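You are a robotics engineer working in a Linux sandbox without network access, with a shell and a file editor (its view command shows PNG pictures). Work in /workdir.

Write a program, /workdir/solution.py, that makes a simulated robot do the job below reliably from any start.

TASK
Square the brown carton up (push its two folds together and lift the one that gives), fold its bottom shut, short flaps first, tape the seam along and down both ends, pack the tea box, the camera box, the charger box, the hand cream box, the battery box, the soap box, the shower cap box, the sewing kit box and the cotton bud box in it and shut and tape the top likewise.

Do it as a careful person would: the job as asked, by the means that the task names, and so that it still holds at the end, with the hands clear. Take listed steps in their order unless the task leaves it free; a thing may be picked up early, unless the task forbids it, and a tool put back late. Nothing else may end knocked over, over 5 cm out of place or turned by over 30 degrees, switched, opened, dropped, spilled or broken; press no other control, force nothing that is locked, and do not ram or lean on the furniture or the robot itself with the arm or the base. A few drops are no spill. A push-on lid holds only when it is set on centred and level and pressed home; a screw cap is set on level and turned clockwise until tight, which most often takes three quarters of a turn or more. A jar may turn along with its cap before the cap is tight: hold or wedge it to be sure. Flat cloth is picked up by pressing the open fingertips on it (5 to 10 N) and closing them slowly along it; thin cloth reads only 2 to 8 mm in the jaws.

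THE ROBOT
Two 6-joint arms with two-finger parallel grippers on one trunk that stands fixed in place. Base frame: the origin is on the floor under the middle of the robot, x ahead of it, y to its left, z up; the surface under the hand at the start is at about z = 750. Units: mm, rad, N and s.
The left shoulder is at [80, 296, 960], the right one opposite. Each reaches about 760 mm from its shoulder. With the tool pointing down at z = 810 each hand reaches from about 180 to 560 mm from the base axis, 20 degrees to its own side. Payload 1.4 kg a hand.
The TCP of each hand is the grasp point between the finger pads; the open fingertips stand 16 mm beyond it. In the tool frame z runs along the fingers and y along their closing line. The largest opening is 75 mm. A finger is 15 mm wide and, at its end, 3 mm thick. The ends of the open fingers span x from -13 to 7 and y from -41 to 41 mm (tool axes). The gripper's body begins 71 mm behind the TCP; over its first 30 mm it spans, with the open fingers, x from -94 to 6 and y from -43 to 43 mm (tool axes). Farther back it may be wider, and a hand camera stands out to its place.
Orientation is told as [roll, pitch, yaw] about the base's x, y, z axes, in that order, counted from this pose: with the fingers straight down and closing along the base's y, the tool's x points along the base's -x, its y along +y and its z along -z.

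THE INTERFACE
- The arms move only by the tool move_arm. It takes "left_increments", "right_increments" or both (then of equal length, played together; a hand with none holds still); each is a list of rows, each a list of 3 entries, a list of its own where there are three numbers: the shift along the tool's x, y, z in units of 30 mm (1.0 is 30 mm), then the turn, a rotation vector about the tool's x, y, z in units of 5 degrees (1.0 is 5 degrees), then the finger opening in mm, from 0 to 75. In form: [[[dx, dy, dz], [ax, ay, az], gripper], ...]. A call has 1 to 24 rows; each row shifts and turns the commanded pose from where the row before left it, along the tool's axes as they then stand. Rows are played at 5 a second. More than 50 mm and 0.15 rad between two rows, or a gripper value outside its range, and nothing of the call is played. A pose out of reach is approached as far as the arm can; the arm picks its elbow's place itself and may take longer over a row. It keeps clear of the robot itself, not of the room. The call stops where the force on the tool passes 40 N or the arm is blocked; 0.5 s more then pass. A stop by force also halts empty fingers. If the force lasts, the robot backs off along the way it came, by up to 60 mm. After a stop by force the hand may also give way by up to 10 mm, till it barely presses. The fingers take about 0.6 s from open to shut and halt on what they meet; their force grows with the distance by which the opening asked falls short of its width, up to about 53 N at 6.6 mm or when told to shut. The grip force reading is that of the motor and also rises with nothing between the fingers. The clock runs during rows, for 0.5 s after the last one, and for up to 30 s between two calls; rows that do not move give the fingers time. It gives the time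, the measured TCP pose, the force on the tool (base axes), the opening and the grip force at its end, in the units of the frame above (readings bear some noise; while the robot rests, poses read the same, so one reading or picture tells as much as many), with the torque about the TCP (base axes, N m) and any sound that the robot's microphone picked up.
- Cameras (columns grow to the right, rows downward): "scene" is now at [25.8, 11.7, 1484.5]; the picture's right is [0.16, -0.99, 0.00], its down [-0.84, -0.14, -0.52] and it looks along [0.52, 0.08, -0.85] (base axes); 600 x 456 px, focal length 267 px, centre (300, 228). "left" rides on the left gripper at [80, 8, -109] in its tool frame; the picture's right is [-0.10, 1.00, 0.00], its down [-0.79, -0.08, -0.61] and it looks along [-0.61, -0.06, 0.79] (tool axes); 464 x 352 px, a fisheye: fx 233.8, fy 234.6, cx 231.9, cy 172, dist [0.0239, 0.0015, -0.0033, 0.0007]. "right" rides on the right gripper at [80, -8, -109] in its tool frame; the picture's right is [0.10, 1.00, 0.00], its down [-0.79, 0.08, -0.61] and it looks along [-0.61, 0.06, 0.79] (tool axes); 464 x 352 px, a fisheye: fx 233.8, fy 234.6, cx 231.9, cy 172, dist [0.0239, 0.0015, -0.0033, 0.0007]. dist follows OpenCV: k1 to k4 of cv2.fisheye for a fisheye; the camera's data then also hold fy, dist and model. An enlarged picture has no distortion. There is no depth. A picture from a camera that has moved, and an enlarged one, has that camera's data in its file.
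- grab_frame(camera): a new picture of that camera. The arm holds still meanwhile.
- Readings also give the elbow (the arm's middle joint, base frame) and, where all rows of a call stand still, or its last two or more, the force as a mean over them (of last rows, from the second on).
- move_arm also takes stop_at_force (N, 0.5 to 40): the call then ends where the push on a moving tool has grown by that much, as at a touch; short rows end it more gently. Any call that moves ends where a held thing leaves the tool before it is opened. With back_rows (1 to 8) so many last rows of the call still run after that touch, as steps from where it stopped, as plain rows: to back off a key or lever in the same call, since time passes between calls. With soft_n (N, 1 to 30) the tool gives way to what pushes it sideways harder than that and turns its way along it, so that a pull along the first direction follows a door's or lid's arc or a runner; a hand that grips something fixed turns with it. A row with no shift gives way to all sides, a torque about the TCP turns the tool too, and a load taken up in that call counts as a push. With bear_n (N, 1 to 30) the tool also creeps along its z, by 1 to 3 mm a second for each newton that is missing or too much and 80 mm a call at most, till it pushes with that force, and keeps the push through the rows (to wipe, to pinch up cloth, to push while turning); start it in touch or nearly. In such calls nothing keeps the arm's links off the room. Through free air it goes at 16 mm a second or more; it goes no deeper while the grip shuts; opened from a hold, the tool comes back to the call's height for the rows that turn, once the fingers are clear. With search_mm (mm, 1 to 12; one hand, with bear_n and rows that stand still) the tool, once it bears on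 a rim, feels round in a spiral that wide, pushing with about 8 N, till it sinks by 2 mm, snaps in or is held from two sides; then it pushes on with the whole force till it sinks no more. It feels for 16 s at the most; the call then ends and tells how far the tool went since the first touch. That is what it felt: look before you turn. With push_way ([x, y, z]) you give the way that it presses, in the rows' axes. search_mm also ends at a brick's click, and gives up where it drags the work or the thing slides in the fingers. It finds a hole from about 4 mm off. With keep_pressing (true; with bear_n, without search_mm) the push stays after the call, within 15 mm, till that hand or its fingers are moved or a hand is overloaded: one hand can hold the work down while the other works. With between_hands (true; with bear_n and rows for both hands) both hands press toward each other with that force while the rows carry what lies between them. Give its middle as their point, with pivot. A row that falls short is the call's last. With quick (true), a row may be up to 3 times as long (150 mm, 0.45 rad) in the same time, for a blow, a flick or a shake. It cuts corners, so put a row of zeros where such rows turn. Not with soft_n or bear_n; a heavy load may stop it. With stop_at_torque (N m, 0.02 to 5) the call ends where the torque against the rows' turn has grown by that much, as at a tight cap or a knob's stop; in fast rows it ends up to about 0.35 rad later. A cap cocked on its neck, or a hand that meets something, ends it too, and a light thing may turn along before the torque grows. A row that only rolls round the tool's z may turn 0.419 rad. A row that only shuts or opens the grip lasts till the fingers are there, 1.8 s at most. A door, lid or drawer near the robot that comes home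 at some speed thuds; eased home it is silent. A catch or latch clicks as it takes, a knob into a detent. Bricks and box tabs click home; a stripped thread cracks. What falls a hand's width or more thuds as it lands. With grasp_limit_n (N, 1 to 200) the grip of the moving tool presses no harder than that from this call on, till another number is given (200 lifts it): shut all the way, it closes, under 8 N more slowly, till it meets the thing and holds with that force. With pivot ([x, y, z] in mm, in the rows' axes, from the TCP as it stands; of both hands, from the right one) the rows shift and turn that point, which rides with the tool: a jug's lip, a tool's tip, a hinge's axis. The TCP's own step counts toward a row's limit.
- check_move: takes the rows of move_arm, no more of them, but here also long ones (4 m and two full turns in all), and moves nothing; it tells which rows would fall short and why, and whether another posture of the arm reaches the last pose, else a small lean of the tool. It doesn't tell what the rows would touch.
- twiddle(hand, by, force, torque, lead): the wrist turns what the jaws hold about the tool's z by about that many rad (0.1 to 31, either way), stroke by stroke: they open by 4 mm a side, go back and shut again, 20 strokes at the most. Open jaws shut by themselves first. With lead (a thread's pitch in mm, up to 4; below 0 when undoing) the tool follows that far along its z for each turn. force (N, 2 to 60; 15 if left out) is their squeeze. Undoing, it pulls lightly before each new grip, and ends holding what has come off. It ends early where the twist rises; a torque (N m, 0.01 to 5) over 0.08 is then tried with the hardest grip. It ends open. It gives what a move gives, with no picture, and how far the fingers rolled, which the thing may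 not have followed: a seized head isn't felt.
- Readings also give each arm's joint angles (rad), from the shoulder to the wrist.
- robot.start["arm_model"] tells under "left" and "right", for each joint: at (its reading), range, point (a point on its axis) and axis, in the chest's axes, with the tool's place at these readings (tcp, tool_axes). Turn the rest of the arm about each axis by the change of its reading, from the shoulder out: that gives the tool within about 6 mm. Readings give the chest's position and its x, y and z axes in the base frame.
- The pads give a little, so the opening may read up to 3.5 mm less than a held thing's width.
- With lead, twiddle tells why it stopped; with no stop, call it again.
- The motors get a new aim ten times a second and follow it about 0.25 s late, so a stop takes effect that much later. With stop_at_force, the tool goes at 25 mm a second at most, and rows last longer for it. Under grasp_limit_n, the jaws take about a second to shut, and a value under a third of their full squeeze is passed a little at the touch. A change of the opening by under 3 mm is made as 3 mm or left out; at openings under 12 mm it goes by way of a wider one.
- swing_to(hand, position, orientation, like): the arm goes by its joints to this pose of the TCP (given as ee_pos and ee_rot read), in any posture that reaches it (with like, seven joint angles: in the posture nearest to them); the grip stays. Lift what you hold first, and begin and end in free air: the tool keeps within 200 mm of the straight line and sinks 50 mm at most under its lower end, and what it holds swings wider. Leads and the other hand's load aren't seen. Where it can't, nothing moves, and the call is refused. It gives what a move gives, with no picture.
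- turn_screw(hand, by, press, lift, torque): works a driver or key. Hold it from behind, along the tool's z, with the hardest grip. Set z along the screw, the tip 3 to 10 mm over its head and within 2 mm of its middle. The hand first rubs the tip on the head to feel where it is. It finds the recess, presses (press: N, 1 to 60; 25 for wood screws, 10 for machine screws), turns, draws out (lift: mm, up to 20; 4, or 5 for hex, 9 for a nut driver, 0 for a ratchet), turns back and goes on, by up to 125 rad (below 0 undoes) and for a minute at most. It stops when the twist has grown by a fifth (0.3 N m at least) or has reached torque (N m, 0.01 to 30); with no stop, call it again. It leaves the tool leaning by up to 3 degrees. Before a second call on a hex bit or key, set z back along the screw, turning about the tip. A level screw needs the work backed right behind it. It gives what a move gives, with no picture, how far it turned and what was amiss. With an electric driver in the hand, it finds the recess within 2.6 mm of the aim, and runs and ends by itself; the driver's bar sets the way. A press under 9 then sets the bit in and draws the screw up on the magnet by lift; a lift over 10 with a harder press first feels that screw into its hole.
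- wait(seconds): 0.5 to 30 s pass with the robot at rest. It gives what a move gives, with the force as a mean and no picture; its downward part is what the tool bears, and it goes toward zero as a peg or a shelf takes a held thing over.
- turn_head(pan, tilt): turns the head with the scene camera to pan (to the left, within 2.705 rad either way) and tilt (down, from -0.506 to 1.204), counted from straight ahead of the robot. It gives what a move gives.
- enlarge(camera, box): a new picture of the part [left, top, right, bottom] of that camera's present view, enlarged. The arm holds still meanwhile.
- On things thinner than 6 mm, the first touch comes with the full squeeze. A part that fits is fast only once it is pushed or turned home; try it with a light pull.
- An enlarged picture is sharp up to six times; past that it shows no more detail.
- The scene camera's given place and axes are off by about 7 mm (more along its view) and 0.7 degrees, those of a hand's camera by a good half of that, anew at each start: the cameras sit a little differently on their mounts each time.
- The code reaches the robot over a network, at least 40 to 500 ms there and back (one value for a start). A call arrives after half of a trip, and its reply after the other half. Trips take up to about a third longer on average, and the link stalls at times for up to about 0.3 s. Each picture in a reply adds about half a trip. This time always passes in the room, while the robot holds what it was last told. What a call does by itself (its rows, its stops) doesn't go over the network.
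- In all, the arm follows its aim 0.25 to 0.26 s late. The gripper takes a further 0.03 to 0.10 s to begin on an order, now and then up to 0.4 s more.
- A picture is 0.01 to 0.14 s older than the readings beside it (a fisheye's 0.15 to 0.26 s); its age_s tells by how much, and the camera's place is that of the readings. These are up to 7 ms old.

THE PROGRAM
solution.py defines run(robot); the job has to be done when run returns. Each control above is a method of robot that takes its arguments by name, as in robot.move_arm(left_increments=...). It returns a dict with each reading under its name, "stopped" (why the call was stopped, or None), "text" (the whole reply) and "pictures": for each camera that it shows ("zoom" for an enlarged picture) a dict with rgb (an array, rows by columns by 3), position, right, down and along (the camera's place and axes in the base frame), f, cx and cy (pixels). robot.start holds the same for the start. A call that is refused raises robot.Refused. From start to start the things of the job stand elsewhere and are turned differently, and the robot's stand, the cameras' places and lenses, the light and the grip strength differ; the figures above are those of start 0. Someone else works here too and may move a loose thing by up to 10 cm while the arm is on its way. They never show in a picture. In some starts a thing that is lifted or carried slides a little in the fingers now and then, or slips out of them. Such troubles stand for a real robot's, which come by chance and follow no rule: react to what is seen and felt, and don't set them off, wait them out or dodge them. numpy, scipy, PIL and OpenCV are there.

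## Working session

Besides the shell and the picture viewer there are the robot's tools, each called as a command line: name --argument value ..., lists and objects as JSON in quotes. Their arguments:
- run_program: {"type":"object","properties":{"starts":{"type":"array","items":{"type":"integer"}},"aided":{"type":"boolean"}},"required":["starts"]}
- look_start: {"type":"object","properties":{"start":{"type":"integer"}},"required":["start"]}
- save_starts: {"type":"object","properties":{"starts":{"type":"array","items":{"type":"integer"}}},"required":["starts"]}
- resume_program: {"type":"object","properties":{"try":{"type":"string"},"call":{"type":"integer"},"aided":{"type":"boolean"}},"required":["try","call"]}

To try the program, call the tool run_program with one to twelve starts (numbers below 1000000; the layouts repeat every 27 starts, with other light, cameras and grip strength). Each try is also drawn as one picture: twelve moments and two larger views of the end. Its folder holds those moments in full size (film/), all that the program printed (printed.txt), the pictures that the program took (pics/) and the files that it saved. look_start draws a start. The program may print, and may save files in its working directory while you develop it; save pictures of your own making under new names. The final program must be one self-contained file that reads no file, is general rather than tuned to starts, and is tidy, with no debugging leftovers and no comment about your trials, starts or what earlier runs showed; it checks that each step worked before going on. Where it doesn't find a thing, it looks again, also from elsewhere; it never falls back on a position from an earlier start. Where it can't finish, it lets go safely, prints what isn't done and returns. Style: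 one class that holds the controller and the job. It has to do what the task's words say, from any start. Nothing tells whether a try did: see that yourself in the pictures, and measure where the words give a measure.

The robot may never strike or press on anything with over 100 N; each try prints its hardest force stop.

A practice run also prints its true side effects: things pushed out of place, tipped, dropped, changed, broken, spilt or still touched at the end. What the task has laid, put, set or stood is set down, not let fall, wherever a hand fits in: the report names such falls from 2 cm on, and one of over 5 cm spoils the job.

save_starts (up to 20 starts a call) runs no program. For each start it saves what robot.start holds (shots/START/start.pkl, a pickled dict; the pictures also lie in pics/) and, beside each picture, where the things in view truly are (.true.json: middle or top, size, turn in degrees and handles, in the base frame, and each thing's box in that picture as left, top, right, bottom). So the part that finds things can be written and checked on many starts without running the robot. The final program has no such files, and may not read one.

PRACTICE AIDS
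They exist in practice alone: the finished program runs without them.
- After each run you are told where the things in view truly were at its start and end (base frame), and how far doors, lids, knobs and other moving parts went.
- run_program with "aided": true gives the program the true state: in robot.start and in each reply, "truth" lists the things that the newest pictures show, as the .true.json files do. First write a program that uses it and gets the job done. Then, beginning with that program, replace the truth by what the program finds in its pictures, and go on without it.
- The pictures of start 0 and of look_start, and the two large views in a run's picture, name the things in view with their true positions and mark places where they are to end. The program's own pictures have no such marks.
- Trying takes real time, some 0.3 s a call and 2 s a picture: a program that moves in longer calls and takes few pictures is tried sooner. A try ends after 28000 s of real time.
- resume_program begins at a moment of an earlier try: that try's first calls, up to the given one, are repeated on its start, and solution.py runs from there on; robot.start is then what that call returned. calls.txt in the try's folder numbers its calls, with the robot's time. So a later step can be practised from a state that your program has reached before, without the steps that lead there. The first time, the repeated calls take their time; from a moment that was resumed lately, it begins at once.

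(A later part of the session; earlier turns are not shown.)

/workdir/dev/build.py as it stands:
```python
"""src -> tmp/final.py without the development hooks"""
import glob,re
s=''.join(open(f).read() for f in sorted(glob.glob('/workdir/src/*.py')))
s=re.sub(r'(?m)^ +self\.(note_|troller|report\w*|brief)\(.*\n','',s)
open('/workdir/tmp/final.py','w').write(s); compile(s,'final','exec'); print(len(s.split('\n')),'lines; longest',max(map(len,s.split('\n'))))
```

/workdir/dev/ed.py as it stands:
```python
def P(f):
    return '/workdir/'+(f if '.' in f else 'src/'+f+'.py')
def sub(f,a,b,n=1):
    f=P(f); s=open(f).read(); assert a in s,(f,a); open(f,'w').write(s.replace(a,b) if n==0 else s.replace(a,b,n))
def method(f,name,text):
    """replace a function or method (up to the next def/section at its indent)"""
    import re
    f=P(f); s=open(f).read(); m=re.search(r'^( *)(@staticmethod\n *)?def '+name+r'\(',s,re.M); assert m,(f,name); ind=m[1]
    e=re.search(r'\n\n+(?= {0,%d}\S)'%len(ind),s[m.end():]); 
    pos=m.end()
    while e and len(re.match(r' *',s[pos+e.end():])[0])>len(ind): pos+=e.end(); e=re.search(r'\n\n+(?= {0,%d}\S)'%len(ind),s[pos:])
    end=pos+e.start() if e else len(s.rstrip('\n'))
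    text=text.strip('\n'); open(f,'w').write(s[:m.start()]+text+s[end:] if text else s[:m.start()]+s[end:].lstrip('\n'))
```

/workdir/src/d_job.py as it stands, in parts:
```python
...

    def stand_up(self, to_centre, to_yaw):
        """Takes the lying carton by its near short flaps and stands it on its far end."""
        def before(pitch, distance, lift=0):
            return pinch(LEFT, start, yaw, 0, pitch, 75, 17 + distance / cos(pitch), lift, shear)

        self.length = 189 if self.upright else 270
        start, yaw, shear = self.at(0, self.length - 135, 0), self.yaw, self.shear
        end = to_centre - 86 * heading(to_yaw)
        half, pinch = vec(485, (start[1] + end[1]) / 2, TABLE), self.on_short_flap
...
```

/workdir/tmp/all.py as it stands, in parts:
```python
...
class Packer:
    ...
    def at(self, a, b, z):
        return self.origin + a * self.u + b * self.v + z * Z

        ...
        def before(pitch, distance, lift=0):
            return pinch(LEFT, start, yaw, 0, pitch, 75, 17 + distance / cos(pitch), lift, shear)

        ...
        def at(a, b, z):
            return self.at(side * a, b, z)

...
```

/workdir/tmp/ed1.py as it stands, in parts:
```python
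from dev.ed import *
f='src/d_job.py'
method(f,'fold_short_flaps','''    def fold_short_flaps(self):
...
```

View /workdir/tmp/a.png

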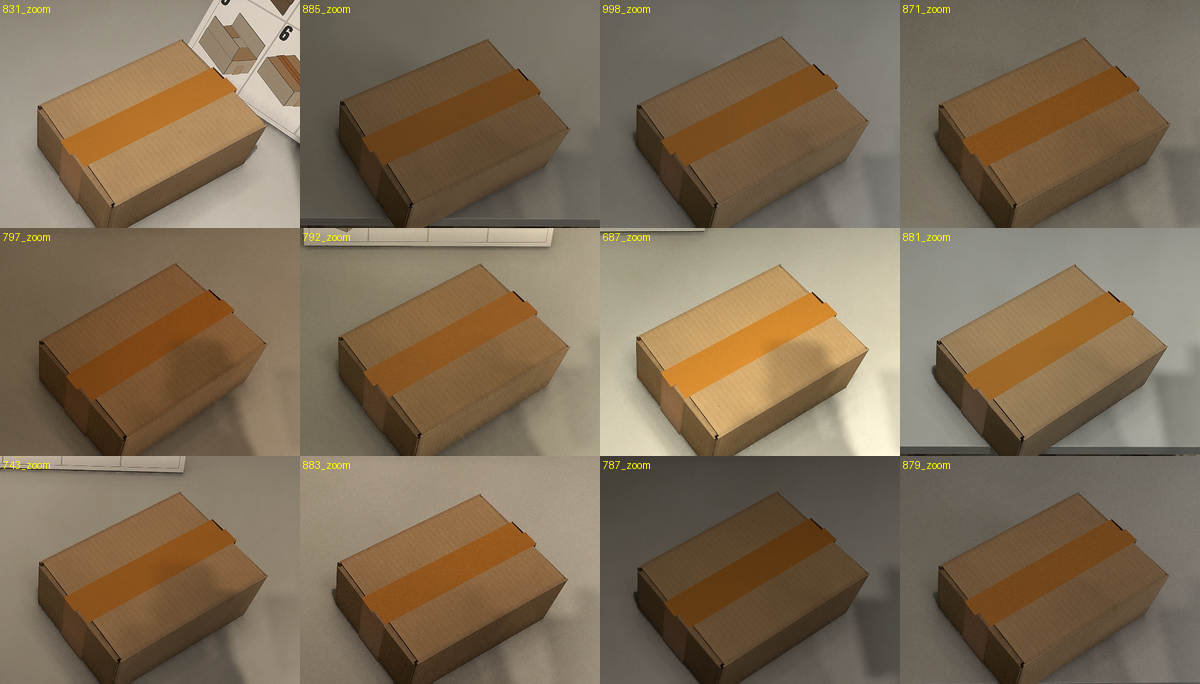

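```bash
cd /workdir && python3 - <<'E'
import re
s=open('src/d_job.py').read()
i=s.index('    def stand_up'); j=s.index('\n    def ',i+10)
print(s[i:j])
E
cat dev/mk.sh; cat dev/e3.py; cat solution.py | head -30
```

```text
    def stand_up(self, to_centre, to_yaw):
        """Takes the lying carton by its near short flaps and stands it on its far end."""
        def before(pitch, distance, lift=0):
            return pinch(LEFT, start, yaw, 0, pitch, 75, 17 + distance / cos(pitch), lift, shear)

        self.length = 189 if self.upright else 270
        start, yaw, shear = self.at(0, self.length - 135, 0), self.yaw, self.shear
        end = to_centre - 86 * heading(to_yaw)
        half, pinch = vec(485, (start[1] + end[1]) / 2, TABLE), self.on_short_flap
        room = np.clip(self.at(-121, -135, 0)[0] - 328, 10, 42)  # The hand camera can only come down ahead of the platform.
        self.swing(left=loose_way(LEFT, *before(42, 42, 95)[:3]))
        self.move(left=before(43, 42, -8))
        self.settle(LEFT, tolerance=4)
        self.move(left=[before(40, room, 2), before(18, room), before(10, -17), way(grip=0)])
        self.note_('pinched')
        self.check_pinch(LEFT)
        self.move(15, left=[pinch(LEFT, start, yaw, 10, 10, 0, 0, 0, 85), pinch(LEFT, (start + half) / 2, yaw, 30, 10),
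                            pinch(LEFT, half, 0, 50, 10)])
        self.note_('50')
        self.check_pinch(LEFT)
        self.swing(right=pinch(RIGHT, half, 0, 50, -35, 75, 100))
        self.move(right=[pinch(RIGHT, half, 0, 50, -35), way(grip=0)])
        self.check_pinch(RIGHT)
        self.move(left=[way(grip=24), pinch(LEFT, half, 0, 50, -35), way(grip=0)])
        self.note_('regrasped')
        self.check_pinch(*HANDS)
        stages = (half, 0, 53, 16), (0.6 * half + 0.4 * end, 0.33, 66, 22), (end + 15 * Y, 0.5, 84, 24), (end, 1, 93, 22), (end, 1, 90, -2)
        self.move(15, **self.both(pinch, *[(edge, share * to_yaw, tilt, -35, 0, 0, lift) for edge, share, tilt, lift in stages]))
        self.relax()
        self.set_frame(to_centre + (self.length - 87.5) * Z, to_yaw)

#!/bin/sh
# loader for development runs: the program is the given files, run in order
cat > /workdir/solution.py <<EOT
import sys, traceback
sys.path.insert(0, '/workdir/dev')
_log = open('log.txt', 'w', buffering=1)
import types
sys.modules['exp'] = types.ModuleType('exp'); _G = sys.modules['exp'].__dict__
for _f in "$*".split():
    _src = open('/workdir/' + _f).read()
    open('src_' + _f.split('/')[-1], 'w').write(_src)
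    exec(compile(_src, _f, 'exec'), _G)
def run(robot):
    out = sys.stdout
    sys.stdout = _log
    try:
        _G['run'](robot)
    except Exception:
        traceback.print_exc(file=_log); print(traceback.format_exc()[-120:], file=out)
    sys.stdout = out
EOT
STOP='stand'
import sys, traceback
sys.path.insert(0, '/workdir/dev')
_log = open('log.txt', 'w', buffering=1)
import types
sys.modules['exp'] = types.ModuleType('exp'); _G = sys.modules['exp'].__dict__
for _f in "tmp/all.py dev/d.py dev/e1.py".split():
    _src = open('/workdir/' + _f).read()
    open('src_' + _f.split('/')[-1], 'w').write(_src)
    exec(compile(_src, _f, 'exec'), _G)
def run(robot):
    out = sys.stdout
    sys.stdout = _log
    try:
        _G['run'](robot)
    except Exception:
        traceback.print_exc(file=_log); print(traceback.format_exc()[-120:], file=out)
    sys.stdout = out
```

```bash
cd /workdir && python3 - <<'E'
s=open('tmp/src_171/d_job.py').read()
i=s.index('    def stand_up'); j=s.index('\n    def ',i+10)
print(s[i:j][:1200])
s=open('src/d_job.py').read()
for n in ('erect','on_short_flap'):
    i=s.index('    def '+n); j=s.index('\n    def ',i+10)
    print(s[i:j])
E
grep -n -B12 -A40 "ck.*lying" runs/182_start1127/log.txt | cut -c1-220 | head -120
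```

```text
    def stand_up(self, to_centre, to_yaw):
        """Takes the lying carton by its near short flaps and stands it on its far end."""
        self.length = 189 if self.upright else 270
        start, yaw, shear = self.at(0, self.length - 135, 0), self.yaw, self.shear
        end = to_centre - 86 * heading(to_yaw)
        half, pinch = vec(485, (start[1] + end[1]) / 2, TABLE), self.on_short_flap
        self.swing(left=pinch(LEFT, start + 120 * Z, yaw, 0, 40, 75, 45, 0, shear))
        self.move(left=pinch(LEFT, start, yaw, 0, 18, 75, np.clip(self.at(-121, -135, 0)[0] - 318, 24, 46), 22, shear))
        self.settle(LEFT, tolerance=4)
        self.move(left=[pinch(LEFT, start, yaw, 0, 10, 75, 0, 0, shear), way(grip=0)])
        self.note_('pinched')
        self.check_pinch(LEFT)
        self.move(15, left=[pinch(LEFT, start, yaw, 10, 10, 0, 0, 0, 85), pinch(LEFT, (start + half) / 2, yaw, 30, 10),
                            pinch(LEFT, half, 0, 50, 10)])
        self.note_('50')
        self.check_pinch(LEFT)
        self.swing(right=pinch(RIGHT, half, 0, 50, -35, 75, 100))
        self.move(right=[pinch(RIGHT, half, 0, 50, -35), way(grip=0)])
        self.check_pinch(RIGHT)
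       
    def erect(self, centre, yaw):
        """Gets the squared carton to stand at a place, its short flaps upright between the fingers of both hands."""
        if self.lying and self.shear <= 50:
            self.open_carton()
        self.headroom = 1025 if self.upright else 1065
        if self.lying:
            self.stand_up(*((centre, yaw) if self.upright else (centre - (12, 12, 0), yaw - 3)))
        else:
            self.pinch_short_flaps()
            self.carry(centre, yaw)
        for attempt in range(4):
            self.check_pinch(*HANDS)
            self.see_standing(OPEN, 5, 20)
            if not self.is_off(centre, yaw, 14 + 5 * attempt, 2.5 + attempt):
                return
            self.carry(centre, yaw)
        raise RuntimeError('the carton does not come to its place')

    def on_short_flap(self, hand, edge, yaw, tilt, pitch, grip=None, back=0, lift=0, shear=90):
        """A pinch on the near short flap of the carton tilted up about its far edge on the table."""
        ahead, u = heading(yaw), heading(yaw - 90)
        along, across = ahead * cos(tilt) - Z * sin(tilt), ahead * sin(tilt) + Z * cos(tilt)
        flap = u * cos(shear) + across * sin(shear)
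        fingers, (height, depth) = along * cos(pitch) - flap * sin(pitch), (110, 14) if pitch > 0 else (92, 30)
        p = edge + (3 + lift) * Z - SIDE[hand] * 121 * u + height * flap - (self.length - depth) * along - back * fingers
        return way(p, tool_axes(fingers, -flap), grip)

21-    err put [1. 2. 3.] op 39.4
22-126 cotto l grasp c=13 pitch=66 at=[522.  62. 773.] d=[3. 4. 4.],0 sc=1.9 None
23-145 sewin r grasp c=14 pitch=46 at=[660. -34. 760.] d=[ 2. -5. -3.],1 sc=2.1 None
24-    err pick [ 1.  1. -4.] op 39.1
25-162 sewin l grasp c=13 pitch=66 at=[522.  62. 772.] d=[ 4.  5. -0.],-1 sc=1.9 None
26-    err put [ 2. -0.  4.] op 39.4
27---ck 175 cleared t 301.0
28-178 carton 472 -98 1 2 L q=0.86 
29-183 carton 497 -148 0 2 L q=0.84 
30-STOP 188 stopped in row 5 (right hand): the force on the tool passed its limit at 40 N (the readings are from after the
31-193 lifted 16.6
32-201 carton 495 -109 2 72 L q=0.84 
33:--ck 201 lying t 356.0
34-STOP 204 stopped in row 6 (left hand): the force on the tool passed its limit at 49 N (the readings are from after the 
35-TROUBLE 204 <lambda>:2323 close:1789 erect:1408 stand_up:1374 move:699 play:790 halt:805
36-Trouble: stopped in row 6 (left hand): the force on the tool passed its limit at 49 N (the readings are from after the stop) (hand on the robot's body)
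37-215 carton 496 -109 2 72 0 2 -2 1 L q=0.86 
38-TEXT 218 left hand out of reach, approached as far as the arm can: row 4 (row 4: the arm would meet the robot's body; short by 12.0 mm and 0.122 rad)
39-STOP 219 stopped in row 3 (left hand): the force on the tool passed its limit at 56 N (the readings are from after the 
40-TROUBLE 219 <lambda>:2323 close:1789 erect:1408 stand_up:1374 move:699 play:790 halt:805
41-Trouble: stopped in row 3 (left hand): the force on the tool passed its limit at 56 N (the readings are from after the stop) (hand on the robot's body)
42-TEXT 226 left hand out of reach, approached as far as the arm can: row 2 (row 2: the arm would meet the robot's body; short by 23.0 mm and 0.017 rad)
43-TEXT 227 left hand out of reach, approached as far as the arm can: row 1 (row 1: the arm would meet the robot's body; short by 45.0 mm and 0.035 rad)
44-228 carton 497 -109 2 72 -1 2 0 2 L q=0.88 
45-239 carton 473 -121 11 87 0 0 -6 3 S q=0.86 
46---ck 239 stand t 430.6
47-247 carton 473 -120 13 86 0 22 -1 1 S q=0.88 
48-256 carton 476 -123 15 85 20 22 -3 2 S q=0.92 
49---ck 256 creased t 468.5
50-267 carton 476 -127 13 88 88 88 -5 2 S q=0.91 
51---ck 267 short t 494.2
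52-275 carton 470 -125 15 88 87 86 -3 77 S q=0.94 
53-281 carton 468 -126 15 88 90 90 -1 92 S q=0.93 
54-288 carton 422 -141 32 89 90 90 41 90 S q=0.94 
55-293 carton 423 -141 32 88 90 90 86 91 S q=0.92 
56---ck 293 long t 553.7
57-296 gun [ 403. -588.] 29 m=0.66 None
58-306 roller [3.2 6.  7.8] m=0.97 seen [158.6   6.   30.3]
59-312 lays ['rip'] rip l tip=[-74.  -6.  12.] err=[ 1. -5.  5.] op=52.8 r tip=[134.  -2. -10.] err=[ 0. -2. -4.] op=21.8 
60-313 lays ['rip'] rip l tip=[-74.  -6.  12.] err=[ 1. -4.  5.] op=52.8 r tip=[101.  -4.  14.] err=[-6. -4. -5.] op=21.8 
61-314 roller [3.  6.9 7.6] m=1.00 seen [100.4  -4.1  19. ]
62-315 lays ['rip', 'rip'] rip, rip l tip=[-74.  -6.  12.] err=[ 1. -4.  5.] op=52.8 r tip=[37. -1. 19.] err=[ 2. -1.  0.] op=21.8 
63-320 lays ['rip', 'rip'] rip, rip l tip=[-77.  65.  16.] err=[3. 1. 6.] op=0.0 r tip=[-24.  -2.  18.] err=[ 1. -2. -1.] op=21.8 
64-321 roller [4.4 3.7 6.7] m=1.00 seen [-21.3  -2.9  19. ]
65-322 lays ['rip', 'rip', 'rip'] rip, rip, rip l tip=[-77.  65.  16.] err=[3. 1. 6.] op=0.0 r tip=[-84.  -1.  18.] err=[ 4. -1. -1.] op=21.8 
66-323 roller [5.7 4.1 6.3] m=0.95 seen [-80.7  -2.1  19. ]
67-324 lays ['rip'] rip l tip=[-77.  65.  16.] err=[3. 1. 6.] op=0.0 r tip=[-107.   -1.   19.] err=[ 3. -1. -0.] op=21.8 
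68-327 lays ['rip'] rip l tip=[-77.  65.  16.] err=[3. 1. 6.] op=0.0 r tip=[-138.    0.  -51.] err=[-1.  0. -1.] op=21.8 
69-341 carton 422 -141 32 88 90 90 82 85 S q=0.87  snap
70-342 tape heard True covered 1.00
71---ck 342 taped t 661.0
72-348 carton 451 -83 1 90 90 90 91 90 S q=0.82 
73-359 carton 517 -74 -3 90 3 -2 -2 2 L q=0.92 
```

```bash
cd /workdir && for f in runs/1[3-8]*_start*/log.txt; do grep -B1 "ck.*lying" $f | head -2 | tr '\n' ' ' | awk -v f=$f '$2=="carton"{yaw=$5*3.14159/180; e=$3-135*cos(yaw)-121*sin(yaw); printf "%.0f %s %s %s %s %s ck%s\n", e, f, $3,$4,$5,$6,$1}'; done | sort -n | head -20; sed -n '/    def at(/,/^$/p' src/*.py
```

```text
346 runs/171_start1107/log.txt 487 -115 3 71 ck170
348 runs/168_start2097/log.txt 489 -167 3 70 ck246
349 runs/154_start1041/log.txt 488 -113 2 72 ck158
349 runs/182_start1129/log.txt 486 -168 1 71 ck219
350 runs/182_start1136/log.txt 491 -177 3 71 ck272
353 runs/168_start2091/log.txt 486 -179 -1 72 ck239
354 runs/135_start1014/log.txt 489 -123 0 72 ck224
356 runs/135_start1016/log.txt 489 -149 -1 69 ck166
356 runs/135_start1023/log.txt 491 -98 0 70 ck115
356 runs/168_start2046/log.txt 489 -133 -1 71 ck168
356 runs/182_start1125/log.txt 495 -175 2 71 ck264
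356 runs/182_start1127/log.txt 495 -109 2 72 ck201
357 runs/168_start2028/log.txt 494 -171 1 70 ck224
358 runs/151_start1036/log.txt 491 -168 -1 70 ck240
358 runs/154_start1044/log.txt 499 -171 3 70 ck259
358 runs/168_start1024/log.txt 489 -128 -2 70 ck176
359 runs/151_start1020/log.txt 490 -131 -2 70 ck172
359 runs/154_start1051/log.txt 496 -120 1 71 ck172
359 runs/171_start1104/log.txt 496 -110 1 74 ck123
359 runs/182_start1131/log.txt 500 -110 3 73 ck125
    def at(self, a, b, z):
        return self.origin + a * self.u + b * self.v + z * Z

        def at(a, b, z):
            return self.at(side * a, b, z)
```

```bash
cd /workdir && python3 - <<'E'
import sys; sys.path.insert(0,'dev')
from ed import *
sub('d_job',"room = np.clip(self.at(-121, -135, 0)[0] - 328, 10, 42)","room = np.clip(self.at(-121, -135, 0)[0] - 338, 6, 42)")
sub('d_job',"before(18, room), before(10, -17)","before(18, room - 6), before(10, -17)")
E
cat src/*.py > tmp/all.py; echo "STOP='stand'" > dev/e3.py; dev/mk.sh tmp/all.py dev/d.py dev/e1.py dev/e3.py
```

```text
(no output)
```

resume_program --try "182_start1127" --call 201

```text
start 1127: the program ran to its end; ended at 388 s after 12 calls; force stops 1, the hardest at 40 N; side effects: post carton left bottom is still touched; post carton right bottom is still touched; picture: runs/183_start1127/film.png
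truly, at the start (base frame, mm): tea box middle [369.0, 317.0, 773.0], turned 101.0 degrees; brown carton inside top [425.0, -10.0, 838.0], turned -90.0 degrees; camera box middle [476.0, 261.0, 772.0], turned -2.0 degrees; charger box middle [333.0, 227.0, 767.0], turned 172.0 degrees; hand cream box middle [350.0, 153.0, 768.0], turned 179.0 degrees; battery box middle [676.0, 197.0, 764.0], turned 39.0 degrees; soap box middle [585.0, 326.0, 762.0], turned 136.0 degrees; shower cap box middle [690.0, 93.0, 762.0], turned -116.0 degrees; sewing kit box middle [689.0, -19.0, 760.0], turned -143.0 degrees; cotton bud box middle [696.0, -194.0, 761.0], turned 53.0 degrees; brown carton left bottom flap middle [380.0, 25.0, 759.0], turned to 0.0 degrees (shut 90.0, open 0.0); brown carton front bottom flap middle [376.0, -10.0, 752.0], turned to 0.0 degrees (shut 90.0, open 0.0); brown carton left wall middle [470.0, 25.0, 759.0], turned to 2.0 degrees (shut 90.0, open 0.0); blue tape gun middle [489.0, -411.0, 779.0], turned 2.0 degrees; brown carton right bottom flap middle [380.0, -215.0, 755.0], turned to -0.0 degrees (shut 90.0, open 0.0); brown carton back bottom flap middle [376.0, -180.0, 762.0], turned to 0.0 degrees (shut 90.0, open 0.0)
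truly, at the end (base frame, mm): brown carton middle [362.0, -127.0, 886.0], turned -78.0 degrees; tea box middle [369.0, 317.0, 773.0], turned 101.0 degrees; brown carton inside top [446.0, -110.0, 933.0], turned -78.0 degrees; camera box middle [476.0, 261.0, 772.0], turned -2.0 degrees; charger box middle [333.0, 227.0, 767.0], turned 172.0 degrees; hand cream box middle [394.0, 471.0, 768.0], turned -154.0 degrees; battery box middle [676.0, 197.0, 764.0], turned 39.0 degrees; soap box middle [585.0, 326.0, 762.0], turned 136.0 degrees; shower cap box middle [508.0, 450.0, 762.0], turned -71.0 degrees; sewing kit box middle [566.0, 229.0, 760.0], turned 172.0 degrees; cotton bud box middle [474.0, 359.0, 761.0], turned 8.0 degrees; brown carton left bottom flap middle [421.0, 3.0, 979.0], turned to 0.7 degrees (shut 90.0, open 0.0); brown carton right bottom flap middle [470.0, -236.0, 979.0], turned to -1.1 degrees (shut 90.0, open 0.0); brown carton left wall middle [424.0, 4.0, 889.0], turned to 86.5 degrees (shut 90.0, open 0.0); brown carton right wall middle [473.0, -234.0, 889.0], turned to 86.5 degrees (shut 90.0, open 0.0); brown carton front bottom flap middle [360.0, -128.0, 980.0], turned to 0.0 degrees (shut 90.0, open 0.0)
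truly, parts that move: brown carton left bottom flap turns from 90 (shut) to 0 (open) degrees: 0 at the start, -3.1 to 1 on the way, 0.7 at the end; brown carton front bottom flap turns from 90 (shut) to 0 (open) degrees: 0 at the start, 0 to 0 on the way, 0 at the end; brown carton left wall turns from 90 (shut) to 0 (open) degrees: 2 at the start, 2 to 123.2 on the way, 86.5 at the end; brown carton right bottom flap turns from 90 (shut) to 0 (open) degrees: -0 at the start, -1.3 to 4.9 on the way, -1.1 at the end; brown carton back bottom flap turns from 90 (shut) to 0 (open) degrees: 0 at the start, 0 to 0 on the way, 0 at the end; brown carton back wall turns from 90 (shut) to 0 (open) degrees: 178 at the start, 56.8 to 178 on the way, 108.7 at the end; brown carton back top flap turns from 90 (shut) to 0 (open) degrees: 0 at the start, 0 to 0 on the way, 0 at the end; brown carton left top flap turns from 90 (shut) to 0 (open) degrees: 0 at the start, 0 to 0.1 on the way, 0.1 at the end
y", line 2323, in <lambda>
  File "tmp/all.py", line 1789, in close
  File "dev/e1.py", line 11, in g
SystemError: stop
```

resume_program --try "171_start1107" --call 170

```text
start 1107: the program ran to its end; ended at 309 s after 10 calls; force stops 0; side effects: post carton left bottom is still touched; post carton right bottom is still touched; picture: runs/184_start1107/film.png
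truly, at the start (base frame, mm): brown carton middle [375.0, -38.0, 752.0], turned -78.0 degrees; tea box middle [364.0, 145.0, 773.0], turned -100.0 degrees; brown carton inside top [331.0, -47.0, 838.0], turned -78.0 degrees; camera box middle [471.0, 197.0, 772.0], turned -64.0 degrees; charger box middle [549.0, 111.0, 767.0], turned 169.0 degrees; hand cream box middle [350.0, 265.0, 768.0], turned 124.0 degrees; battery box middle [646.0, 132.0, 764.0], turned 36.0 degrees; soap box middle [647.0, 229.0, 762.0], turned 177.0 degrees; shower cap box middle [362.0, 346.0, 762.0], turned -168.0 degrees; sewing kit box middle [495.0, 290.0, 760.0], turned 75.0 degrees; cotton bud box middle [628.0, -119.0, 761.0], turned -148.0 degrees; brown carton front bottom flap middle [283.0, -57.0, 752.0], turned to 0.0 degrees (shut 90.0, open 0.0); brown carton left bottom flap middle [279.0, -22.0, 759.0], turned to 0.0 degrees (shut 90.0, open 0.0); brown carton left wall middle [367.0, -4.0, 759.0], turned to 2.0 degrees (shut 90.0, open 0.0); brown carton back bottom flap middle [317.0, -223.0, 762.0], turned to 0.0 degrees (shut 90.0, open 0.0); brown carton back wall middle [409.0, -205.0, 762.0], turned to 178.0 degrees (shut 90.0, open 0.0)
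truly, at the end (base frame, mm): brown carton middle [375.0, -133.0, 887.0], turned -78.0 degrees; tea box middle [579.0, 369.0, 773.0], turned 9.0 degrees; brown carton inside top [460.0, -115.0, 933.0], turned -78.0 degrees; camera box middle [550.0, 466.0, 772.0], turned 20.0 degrees; charger box middle [362.0, 464.0, 767.0], turned -151.0 degrees; hand cream box middle [350.0, 265.0, 768.0], turned 124.0 degrees; battery box middle [456.0, 401.0, 764.0], turned 19.0 degrees; soap box middle [647.0, 229.0, 762.0], turned 177.0 degrees; shower cap box middle [362.0, 346.0, 762.0], turned -168.0 degrees; sewing kit box middle [495.0, 290.0, 760.0], turned 75.0 degrees; cotton bud box middle [677.0, 385.0, 761.0], turned -173.0 degrees; brown carton left bottom flap middle [437.0, -3.0, 977.0], turned to 2.6 degrees (shut 90.0, open 0.0); brown carton right bottom flap middle [485.0, -240.0, 979.0], turned to -0.7 degrees (shut 90.0, open 0.0); brown carton left wall middle [437.0, -1.0, 887.0], turned to 86.2 degrees (shut 90.0, open 0.0); brown carton right wall middle [486.0, -240.0, 889.0], turned to 86.2 degrees (shut 90.0, open 0.0); brown carton back bottom flap middle [546.0, -108.0, 983.0], turned to 0.8 degrees (shut 90.0, open 0.0)
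truly, parts that move: brown carton front bottom flap turns from 90 (shut) to 0 (open) degrees: 0 at the start, 0 to 0 on the way, 0 at the end; brown carton left bottom flap turns from 90 (shut) to 0 (open) degrees: 0 at the start, -1.9 to 2.6 on the way, 2.6 at the end; brown carton left wall turns from 90 (shut) to 0 (open) degrees: 2 at the start, 2 to 86.2 on the way, 86.2 at the end; brown carton back bottom flap turns from 90 (shut) to 0 (open) degrees: 0 at the start, 0 to 0.8 on the way, 0.8 at the end; brown carton back wall turns from 90 (shut) to 0 (open) degrees: 178 at the start, 108.8 to 178 on the way, 110.6 at the end; brown carton right bottom flap turns from 90 (shut) to 0 (open) degrees: 0 at the start, -0.7 to 2.2 on the way, -0.7 at the end; brown carton right wall turns from 90 (shut) to 0 (open) degrees: 71.2 at the start, 71.2 to 86.2 on the way, 86.2 at the end; brown carton right top flap turns from 90 (shut) to 0 (open) degrees: 0 at the start, 0 to 0 on the way, 0 at the end
y", line 2323, in <lambda>
  File "tmp/all.py", line 1789, in close
  File "dev/e1.py", line 11, in g
SystemError: stop
```

```bash
cd /workdir && for r in 183_start1127 184_start1107; do grep -v '^  File\|^    ' runs/$r/log.txt | cut -c1-200 | head -8; done; python3 dev/build.py; wc tmp/final.py; sed -n 1,330p tmp/final.py
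```

```text
211 carton 483 -113 11 88 0 0 -8 3 S q=0.86 
213 carton 457 -117 11 88 0 0 -5 3 S q=0.90 
--ck 213 stand t 387.2
Traceback (most recent call last):
SystemError: stop
180 carton 466 -121 12 87 0 0 1 -3 S q=0.86 
--ck 180 stand t 308.7
Traceback (most recent call last):
SystemError: stop
2301 lines; longest 147
  2300  15315 123554 tmp/final.py
"""Square up a flat carton, tape its bottom, pack nine boxes in it and tape its top."""
import re
from collections import Counter, namedtuple
from contextlib import suppress
from itertools import product

import cv2
import numpy as np
from scipy.optimize import least_squares
from scipy.spatial.transform import Rotation

LEFT, RIGHT = HANDS = ('left', 'right')
SIDE = {LEFT: 1, RIGHT: -1}
X, Y, Z = np.eye(3)
ZERO = np.zeros(3)
DOWN = np.diag([-1.0, 1, -1])

# The arms: link lengths, joint ranges, joint stiffness (N mm per rad), frictional lag and play (rad).
UPPER, FORE, CRANK = 264.0, np.hypot(245, 60), np.arctan2(60, 245)
LOW = np.array([-2.58, -1.536, 0.035, -1.536, 0.035, -2.059])
HIGH = np.array([3.02, 2.059, 3.054, 1.536, 3.107, 2.059])
STIFFNESS = np.array([80, 80, 80, 10, 10, 10]) * 1000.0
LAG = np.radians([0.25, 0.66, 0.6, 0.55, 0.45, 0.43])
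PLAY = np.radians([0.21, 0.09, 0.02, 0.09, 0.22, 0.11])
TIP = np.array([0, 0, 17.0])
WRIST = np.array([44, 0, 166.3])
ROLLER = np.array([187.0, 33, 0])
GUN_OUTLINE = np.array([(x, y, z) for x, y in ((-108, 0), (45, -68), (120, -68), (202, 30)) for z in (-28, 28)])
FINGERTIPS = np.array([[4.2, -39.6, 17], [4.2, 39.6, 17]])
TABLE = 750.0
FLOOR = 757.0
RIM = {False: 182.6, True: 98.6}  # The height of the short flaps' hinges, by whether the carton stands on its bottom.
AJAR = 12  # From this angle between its walls on, the lying carton no longer counts as flat.
GUN_GRIP = 780.0
LIFT = 58.0
RANGE = 0.987  # A box's edges are found a little inside it, and so it seems too far.

# The boxes in packing order: length, width and height as they lie.
BOXES = {'tea': (66, 62, 46), 'camera': (66, 50, 45), 'charger': (64, 48, 34), 'hand cream': (68, 36, 36),
         'battery': (60, 45, 28), 'soap': (62, 44, 24), 'shower cap': (56, 42, 24), 'sewing kit': (60, 40, 20),
         'cotton bud': (68, 40, 22)}

# Where each box goes, along the carton and across it; those with the same place are stacked.
SLOTS = {'tea': (-43, 34), 'camera': (43, 38), 'charger': (43, -41), 'hand cream': (-42, -44), 'battery': (-43, 34),
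         'soap': (-42, -44), 'shower cap': (43, 38), 'sewing kit': (43, -41), 'cotton bud': (43, -41)}

# Tints against the table's: the logarithms of red over green, blue over green, and green.
TINTS = {'tea': (0.07, -1.1, 0.25), 'camera': (-0.03, 0.08, -0.95), 'charger': (-0.02, 0.07, 0.41),
         'hand cream': (0.25, 0.06, 0.07), 'battery': (-0.44, 0.59, -0.44), 'soap': (0.03, -0.07, 0.33),
         'shower cap': (-0.33, -0.14, 0.02), 'sewing kit': (0.82, -0.11, -0.77), 'cotton bud': (0.13, 0.36, -0.26)}
PALE = 'charger', 'soap'

# What stands fixed: its middle, from the middle of the table's front edge (ahead, left), its half sizes and its lean.
# The door's lever counts as a roomy column, since the hands come down from above.
FIXTURES = {'leaflet': (630, 0, 150, 235, 290, 0.42), 'wall': (100, 660, 700, 50, 600, 0), 'lever': (-97, 588, 86, 46, 600, 0)}

Block = namedtuple('Block', 'centre yaw half lean', defaults=[0])
View = namedtuple('View', 'position axes focal middle dist soft sharp clear')
Fit = namedtuple('Fit', 'explained quality stance x')
Grasp = namedtuple('Grasp', 'cost hand name p R opening width nearest')

# Where the carton stands for closing its bottom, for being turned over, for packing and for closing its top.
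BOTTOM_PLACE, TURNING_PLACE = (np.array([462, -115, TABLE]), 11), (np.array([448, -74, TABLE]), -4)
PACKING_PLACE, TOP_PLACE = (np.array([410, -22, TABLE]), 2), (np.array([515, -142, TABLE]), 7)
OPEN_CARTON = Block(*PACKING_PLACE, np.array([94, 178, 195]))
WORK_AREA = Block(np.array([377, -112, TABLE]), 0, np.array([230, 172, 195]))
PLATFORM = Block(np.array([0, 0, TABLE]), 0, np.array([190, 465, 132]))

# Folds of the left, right, front and back flaps, inward from upright.
OPEN, SPLAYED, SPRUNG, SHUT = (0, 0, 0, 0), (-36, -36, 0, 0), (86, 86, 45, 45), (90, 90, 90, 90)


def vec(*parts):
    return np.array(parts, float)


def unit(v):
    return v / np.linalg.norm(v, axis=-1, keepdims=True)


def norm(v):
    return np.linalg.norm(v, axis=-1)


def sin(degrees):
    return np.sin(np.radians(degrees))


def cos(degrees):
    return np.cos(np.radians(degrees))


def heading(degrees):
    return np.stack([cos(degrees), sin(degrees), 0.0 * degrees], -1)


def bearing(v):
    return np.degrees(np.arctan2(v[1], v[0]))


def wrap(degrees, period=360):
    return (degrees + period / 2) % period - period / 2


def turn(axis, degrees):
    cross = np.cross(np.eye(3), axis)
    return np.eye(3) + np.multiply.outer(sin(degrees), cross) + np.multiply.outer(1 - cos(degrees), cross @ cross)


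def rotvec(R):
    return Rotation.from_matrix(R).as_rotvec()


def spin(degrees):
    return Rotation.from_rotvec(degrees, degrees=True).as_matrix()


def tool_axes(fingers, camera):
    """Tool axes from the way the fingers point and the side that the hand camera is on."""
    z = unit(fingers)
    x = unit(camera - z * (z * camera).sum(-1, keepdims=True))
    return np.stack([x, np.cross(z, x), z], -1)


def arm_base(hand):
    return vec(60.2, 300 * SIDE[hand], 960.1)


def forward(hand, q):
    """Joint angles to TCP and tool axes."""
    q = np.moveaxis(np.asarray(q, float), -1, 0)
    side = SIDE[hand]
    swing, fore, pitch = -side * q[0], q[1] + q[2] - CRANK, q[1] + q[2] + q[3] - np.pi / 2
    out = 20 + UPPER * np.sin(q[1]) + FORE * np.sin(fore) + 74 * np.cos(pitch)
    up = UPPER * np.cos(q[1]) + FORE * np.cos(fore) - 74 * np.sin(pitch)
    wrist = turn(Z, np.degrees(swing)) @ turn(Y, np.degrees(pitch)) @ turn(Z, side * (np.degrees(q[4]) - 90))
    R = wrist @ np.c_[-Z, Y, X] @ turn(Z, -side * np.degrees(q[5]))
    centre = arm_base(hand) + np.stack([out * np.cos(swing), out * np.sin(swing), up], -1)
    return centre + R @ WRIST, R


def inverse(hand, p, R):
    """TCP and tool axes to joint angles, with the margin to the nearest limit (below 0: out of reach)."""
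    side = SIDE[hand]
    w = p - R @ WRIST - arm_base(hand)
    swing = np.arctan2(w[..., 1], w[..., 0])
    c, s = np.cos(swing), np.sin(swing)
    (xr, xt, xz), (zr, zt, zz) = [(a[..., 0] * c + a[..., 1] * s, a[..., 1] * c - a[..., 0] * s, a[..., 2])
                                  for a in (R[..., 0], R[..., 2])]
    yaw, pitch = np.arcsin(np.clip(zt, -1, 1)), np.arctan2(-zz, zr)
    roll = np.arctan2(xt * np.cos(yaw) - (xr * np.cos(pitch) - xz * np.sin(pitch)) * np.sin(yaw),
                      -xr * np.sin(pitch) - xz * np.cos(pitch))
    out = np.hypot(w[..., 0], w[..., 1]) - 20 - 74 * np.cos(pitch)
    up = w[..., 2] + 74 * np.sin(pitch)
    span = np.hypot(out, up)
    bend = np.arccos(np.clip((span ** 2 - UPPER ** 2 - FORE ** 2) / (2 * UPPER * FORE), -1, 1))
    shoulder = np.arctan2(out, up) - np.arctan2(FORE * np.sin(bend), UPPER + FORE * np.cos(bend))
    wrist = (pitch - shoulder - bend - CRANK + 1.5 * np.pi) % (2 * np.pi) - np.pi
    q = np.stack([-side * swing, shoulder, bend + CRANK, wrist, np.pi / 2 + side * yaw, -side * roll], -1)
    return q, np.minimum(np.minimum(q - LOW, HIGH - q).min(-1), (UPPER + FORE - span) / 100)


def give(hand, q, force, point):
    """How far the soft joints must be sent beyond q for the tool to exert a force at a point of it."""
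    p, R = forward(hand, q[:, None] + np.r_[np.zeros((1, 6)), np.eye(6)] * 1e-4)
    at = p + R @ point
    return ((at[:, 1:] - at[:, :1]) * force[..., None, :]).sum(-1) / 1e-4 / STIFFNESS


_STEPS = np.arange(-72, 73, 6.0)
LEANS = np.stack(np.meshgrid(_STEPS, _STEPS, _STEPS), -1).reshape(-1, 3)
LEANS = LEANS[norm(LEANS) < 75]
LEAN_AXES = spin(LEANS)


def within_reach(hand, points, R, cost=(1, 1, 1), margin=0.06):
    """R, turned as little as lets the fingertips reach all the points (cost weighs the tool's axes)."""
    points = np.reshape(points, (-1, 1, 3))
    if inverse(hand, points[:, 0] - R @ TIP, np.broadcast_to(R, (len(points), 3, 3)))[1].min() >= margin:
        return R
    options = R @ LEAN_AXES
    room = inverse(hand, points - options @ TIP, options[None])[1].min(0)
    return options[np.argmin(norm(LEANS * cost) + 2000 * np.maximum(margin - room, 0))]


def grid(*axes):
    """Every combination of the values, one row each."""
    return np.stack(np.meshgrid(*axes, indexing='ij'), -1).reshape(-1, len(axes)).astype(float)


def hand_parts(opening):
    """Points on the outside of a hand in its tool frame: the two fingers, the body with the wrist, the camera."""
    depth, share = grid((0, 12, 24, 38, 52, 68), (0, 0.5, 1)).T
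    finger = np.c_[6 - (11 + 1.35 * depth) * share, opening / 2 + 3 + depth * (0.33 - 0.18 * share), 17 - depth]
    body = np.r_[grid((-97, -45, 6), (-43, 0, 43), (-60,)), grid((-125, -68, -12, 45), (-45, 45), (-150, -215))]
    return finger, finger * (1, -1, 1), body, grid((72, 104), (-22, 22), (-134, -102))


def gap(block, points):
    """How far points are from a cuboid, which may lean back (below 0: inside it)."""
    local = (points - block.centre) @ (turn(Z, block.yaw) - block.lean * np.outer(Z, X))
    beyond = np.abs(local) - block.half
    return norm(np.maximum(beyond, 0)) + np.minimum(beyond.max(-1), 0)


def hand_gap(block, p, R, with_gun=False):
    """How far the open hand is from a cuboid in each of many poses."""
    outline = np.concatenate(hand_parts(75) + (GUN_OUTLINE,) * with_gun)
    return gap(block, p[..., None, :] + outline @ np.swapaxes(R, -1, -2)).min(-1)


def corners(block, *shares):
    """Points of an upright cuboid, given as shares of its half sizes."""
    return block.centre + (grid(*shares) * block.half) @ turn(Z, -block.yaw)


def cheapest(options):
    """Of tuples that begin with their cost, the one that costs least, if any."""
    return min(options, key=lambda option: option[0], default=None)


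def way(p=None, R=None, grip=None, force=ZERO):
    """A waypoint of the TCP; None keeps what was. force is what the tool is to exert there."""
    return p, R, grip, force


def tip_way(p, R, grip=None, force=ZERO):
    return p - R @ TIP, R, grip, force


def loose_way(hand, p, R, grip=None):
    """A waypoint in free air: the tool may lean about its fingertips to get there."""
    return tip_way(p + R @ TIP, within_reach(hand, p + R @ TIP, R), grip)


def make_view(picture):
    """A picture as tints, blurred much and little, with its camera; axes are its right, down and along."""
    position, axes = vec(*picture['position']), np.c_[picture['right'], picture['down'], picture['along']]
    light = np.log(picture['rgb'].astype(np.float32) + 8)
    tints = np.dstack([light[..., 0] - light[..., 1], light[..., 2] - light[..., 1], light[..., 1]])
    return View(position, axes, vec(picture['f'], picture.get('fy', picture['f'])), vec(picture['cx'], picture['cy']) - 0.5,
                picture.get('dist'), cv2.GaussianBlur(tints, (0, 0), 2.2), cv2.GaussianBlur(tints, (0, 0), 0.7),
                np.ones(tints.shape[:2], np.float32))


def project(view, points):
    local = (points - view.position) @ view.axes
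    across = local[..., :2]
    if view.dist is None:
        return view.middle + view.focal * across / np.maximum(local[..., 2:], 1)
    radius = norm(across) + 1e-9
    angle = np.arctan2(radius, local[..., 2])
    return view.middle + view.focal * across * (angle * np.polyval([*view.dist[::-1], 1], angle ** 2) / radius)[..., None]


def sample(image, pixels):
    """The image at the pixels; 0 outside it."""
    flat = pixels.reshape(-1, 2).astype(np.float32)
    padded = np.resize(flat, (len(flat) // 1000 + 1, 1000, 2))
    values = cv2.remap(image, padded, None, cv2.INTER_LINEAR)
    return values.reshape(-1, *image.shape[2:])[:len(flat)].reshape(pixels.shape[:-1] + image.shape[2:])


def hide(view, points):
    """Marks the hull of the points as hiding what is behind it."""
    ahead = points[(points - view.position) @ view.axes[:, 2] > 5]
    if len(ahead):
        hull = cv2.convexHull(np.clip(project(view, ahead), -5000, 5000).astype(np.int32))
        cv2.fillConvexPoly(view.clear, hull, 0)
        cv2.polylines(view.clear, [hull], True, 0, 9)


def steps(view, lines, reach):
    """The mean step in tint across lines of points (..., point, xyz), with the share of each that is in sight."""
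    pixels = project(view, lines)
    along = np.gradient(pixels, axis=-2)
    aside = reach * along[..., ::-1] * (1, -1) / (norm(along)[..., None] + 1e-9)
    image = view.soft if reach > 2 else view.sharp
    seen = np.floor(sample(view.clear, pixels + aside) * sample(view.clear, pixels - aside) + 0.01)
    step = (sample(image, pixels + aside) - sample(image, pixels - aside)) * seen[..., None]
    return step.sum(-2) / (seen.sum(-1, keepdims=True) + 0.5), seen.mean(-1)


def contrast(step):
    return np.log1p(norm(step * (2.5, 2.5, 1)) / 0.1)


def climb(score, start, spread, rounds=12, count=120):
    """The parameters near start with the best score(parameters, reach in pixels), by a narrowing random search."""
    random = np.random.default_rng(0)
    best, spread = vec(*start), np.diag(vec(*spread))
    for i in range(rounds):
        moves = np.r_[np.zeros((1, len(best))), random.normal(size=(count, len(best)))] @ spread
        scores = score(best + moves, 3.0 if i < rounds // 3 else 1.3)
        elite = moves[np.argsort(-scores)[:count // 9]]
        spread = np.linalg.cholesky(0.7 * elite.T @ elite / len(elite) + 0.3 * spread.T @ spread + 1e-9 * np.eye(len(best))).T
        best = best + (elite[0] + elite.mean(0)) / 2
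    return best, scores.max()


_ALONG = np.linspace(-0.8, 0.8, 7)
EDGES = np.array([np.insert(np.tile(corner, (len(_ALONG), 1)), axis, _ALONG, 1)
                  for axis in range(3) for corner in grid((-1, 1), (-1, 1))])
EDGE_FACES = np.array([np.diag(edge[3])[edge[3] != 0] for edge in EDGES.round(3)])


def box_score(view, half, centre, axes, reach):
    """How well the edges of a box at these poses match the picture."""
    rows = axes.transpose(0, 2, 1)
    eye = np.einsum('nij,nj->ni', rows, view.position - centre)
    facing = ((EDGE_FACES @ eye.T).T - (np.abs(EDGE_FACES) @ half).T).max(1) / norm(eye)[:, None]
    step, seen = steps(view, centre[:, None, None] + (EDGES * half) @ rows[:, None], reach)
    weight = (facing > 0) * np.repeat(half, 4)
    return (contrast(step) * seen * weight).sum(1) / weight.sum(1)


def fit_box(view, box, spread, rounds=12):
    """The box, moved (x, y, z, yaw) to where the picture shows it, and the score of the match."""
    found, score = climb(lambda x, reach: box_score(view, box.half, x[:, :3], turn(Z, x[:, 3]), reach),
                         (*box.centre, box.yaw), spread, rounds)
    return Block(found[:3], found[3], box.half), score


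def tint_miss(view, name, tints, table):
    """How far tints, against the table's there, are from a box's, in units of what is usual."""
    tint = vec(*TINTS[name])
    usual = np.r_[[0.04 + 0.25 * norm(tint[:2])] * 2, 0.1 + 0.3 * norm(tint[:2]) + 0.15 * abs(tint[2])]
    return norm((tints - table - tint) / usual)
```

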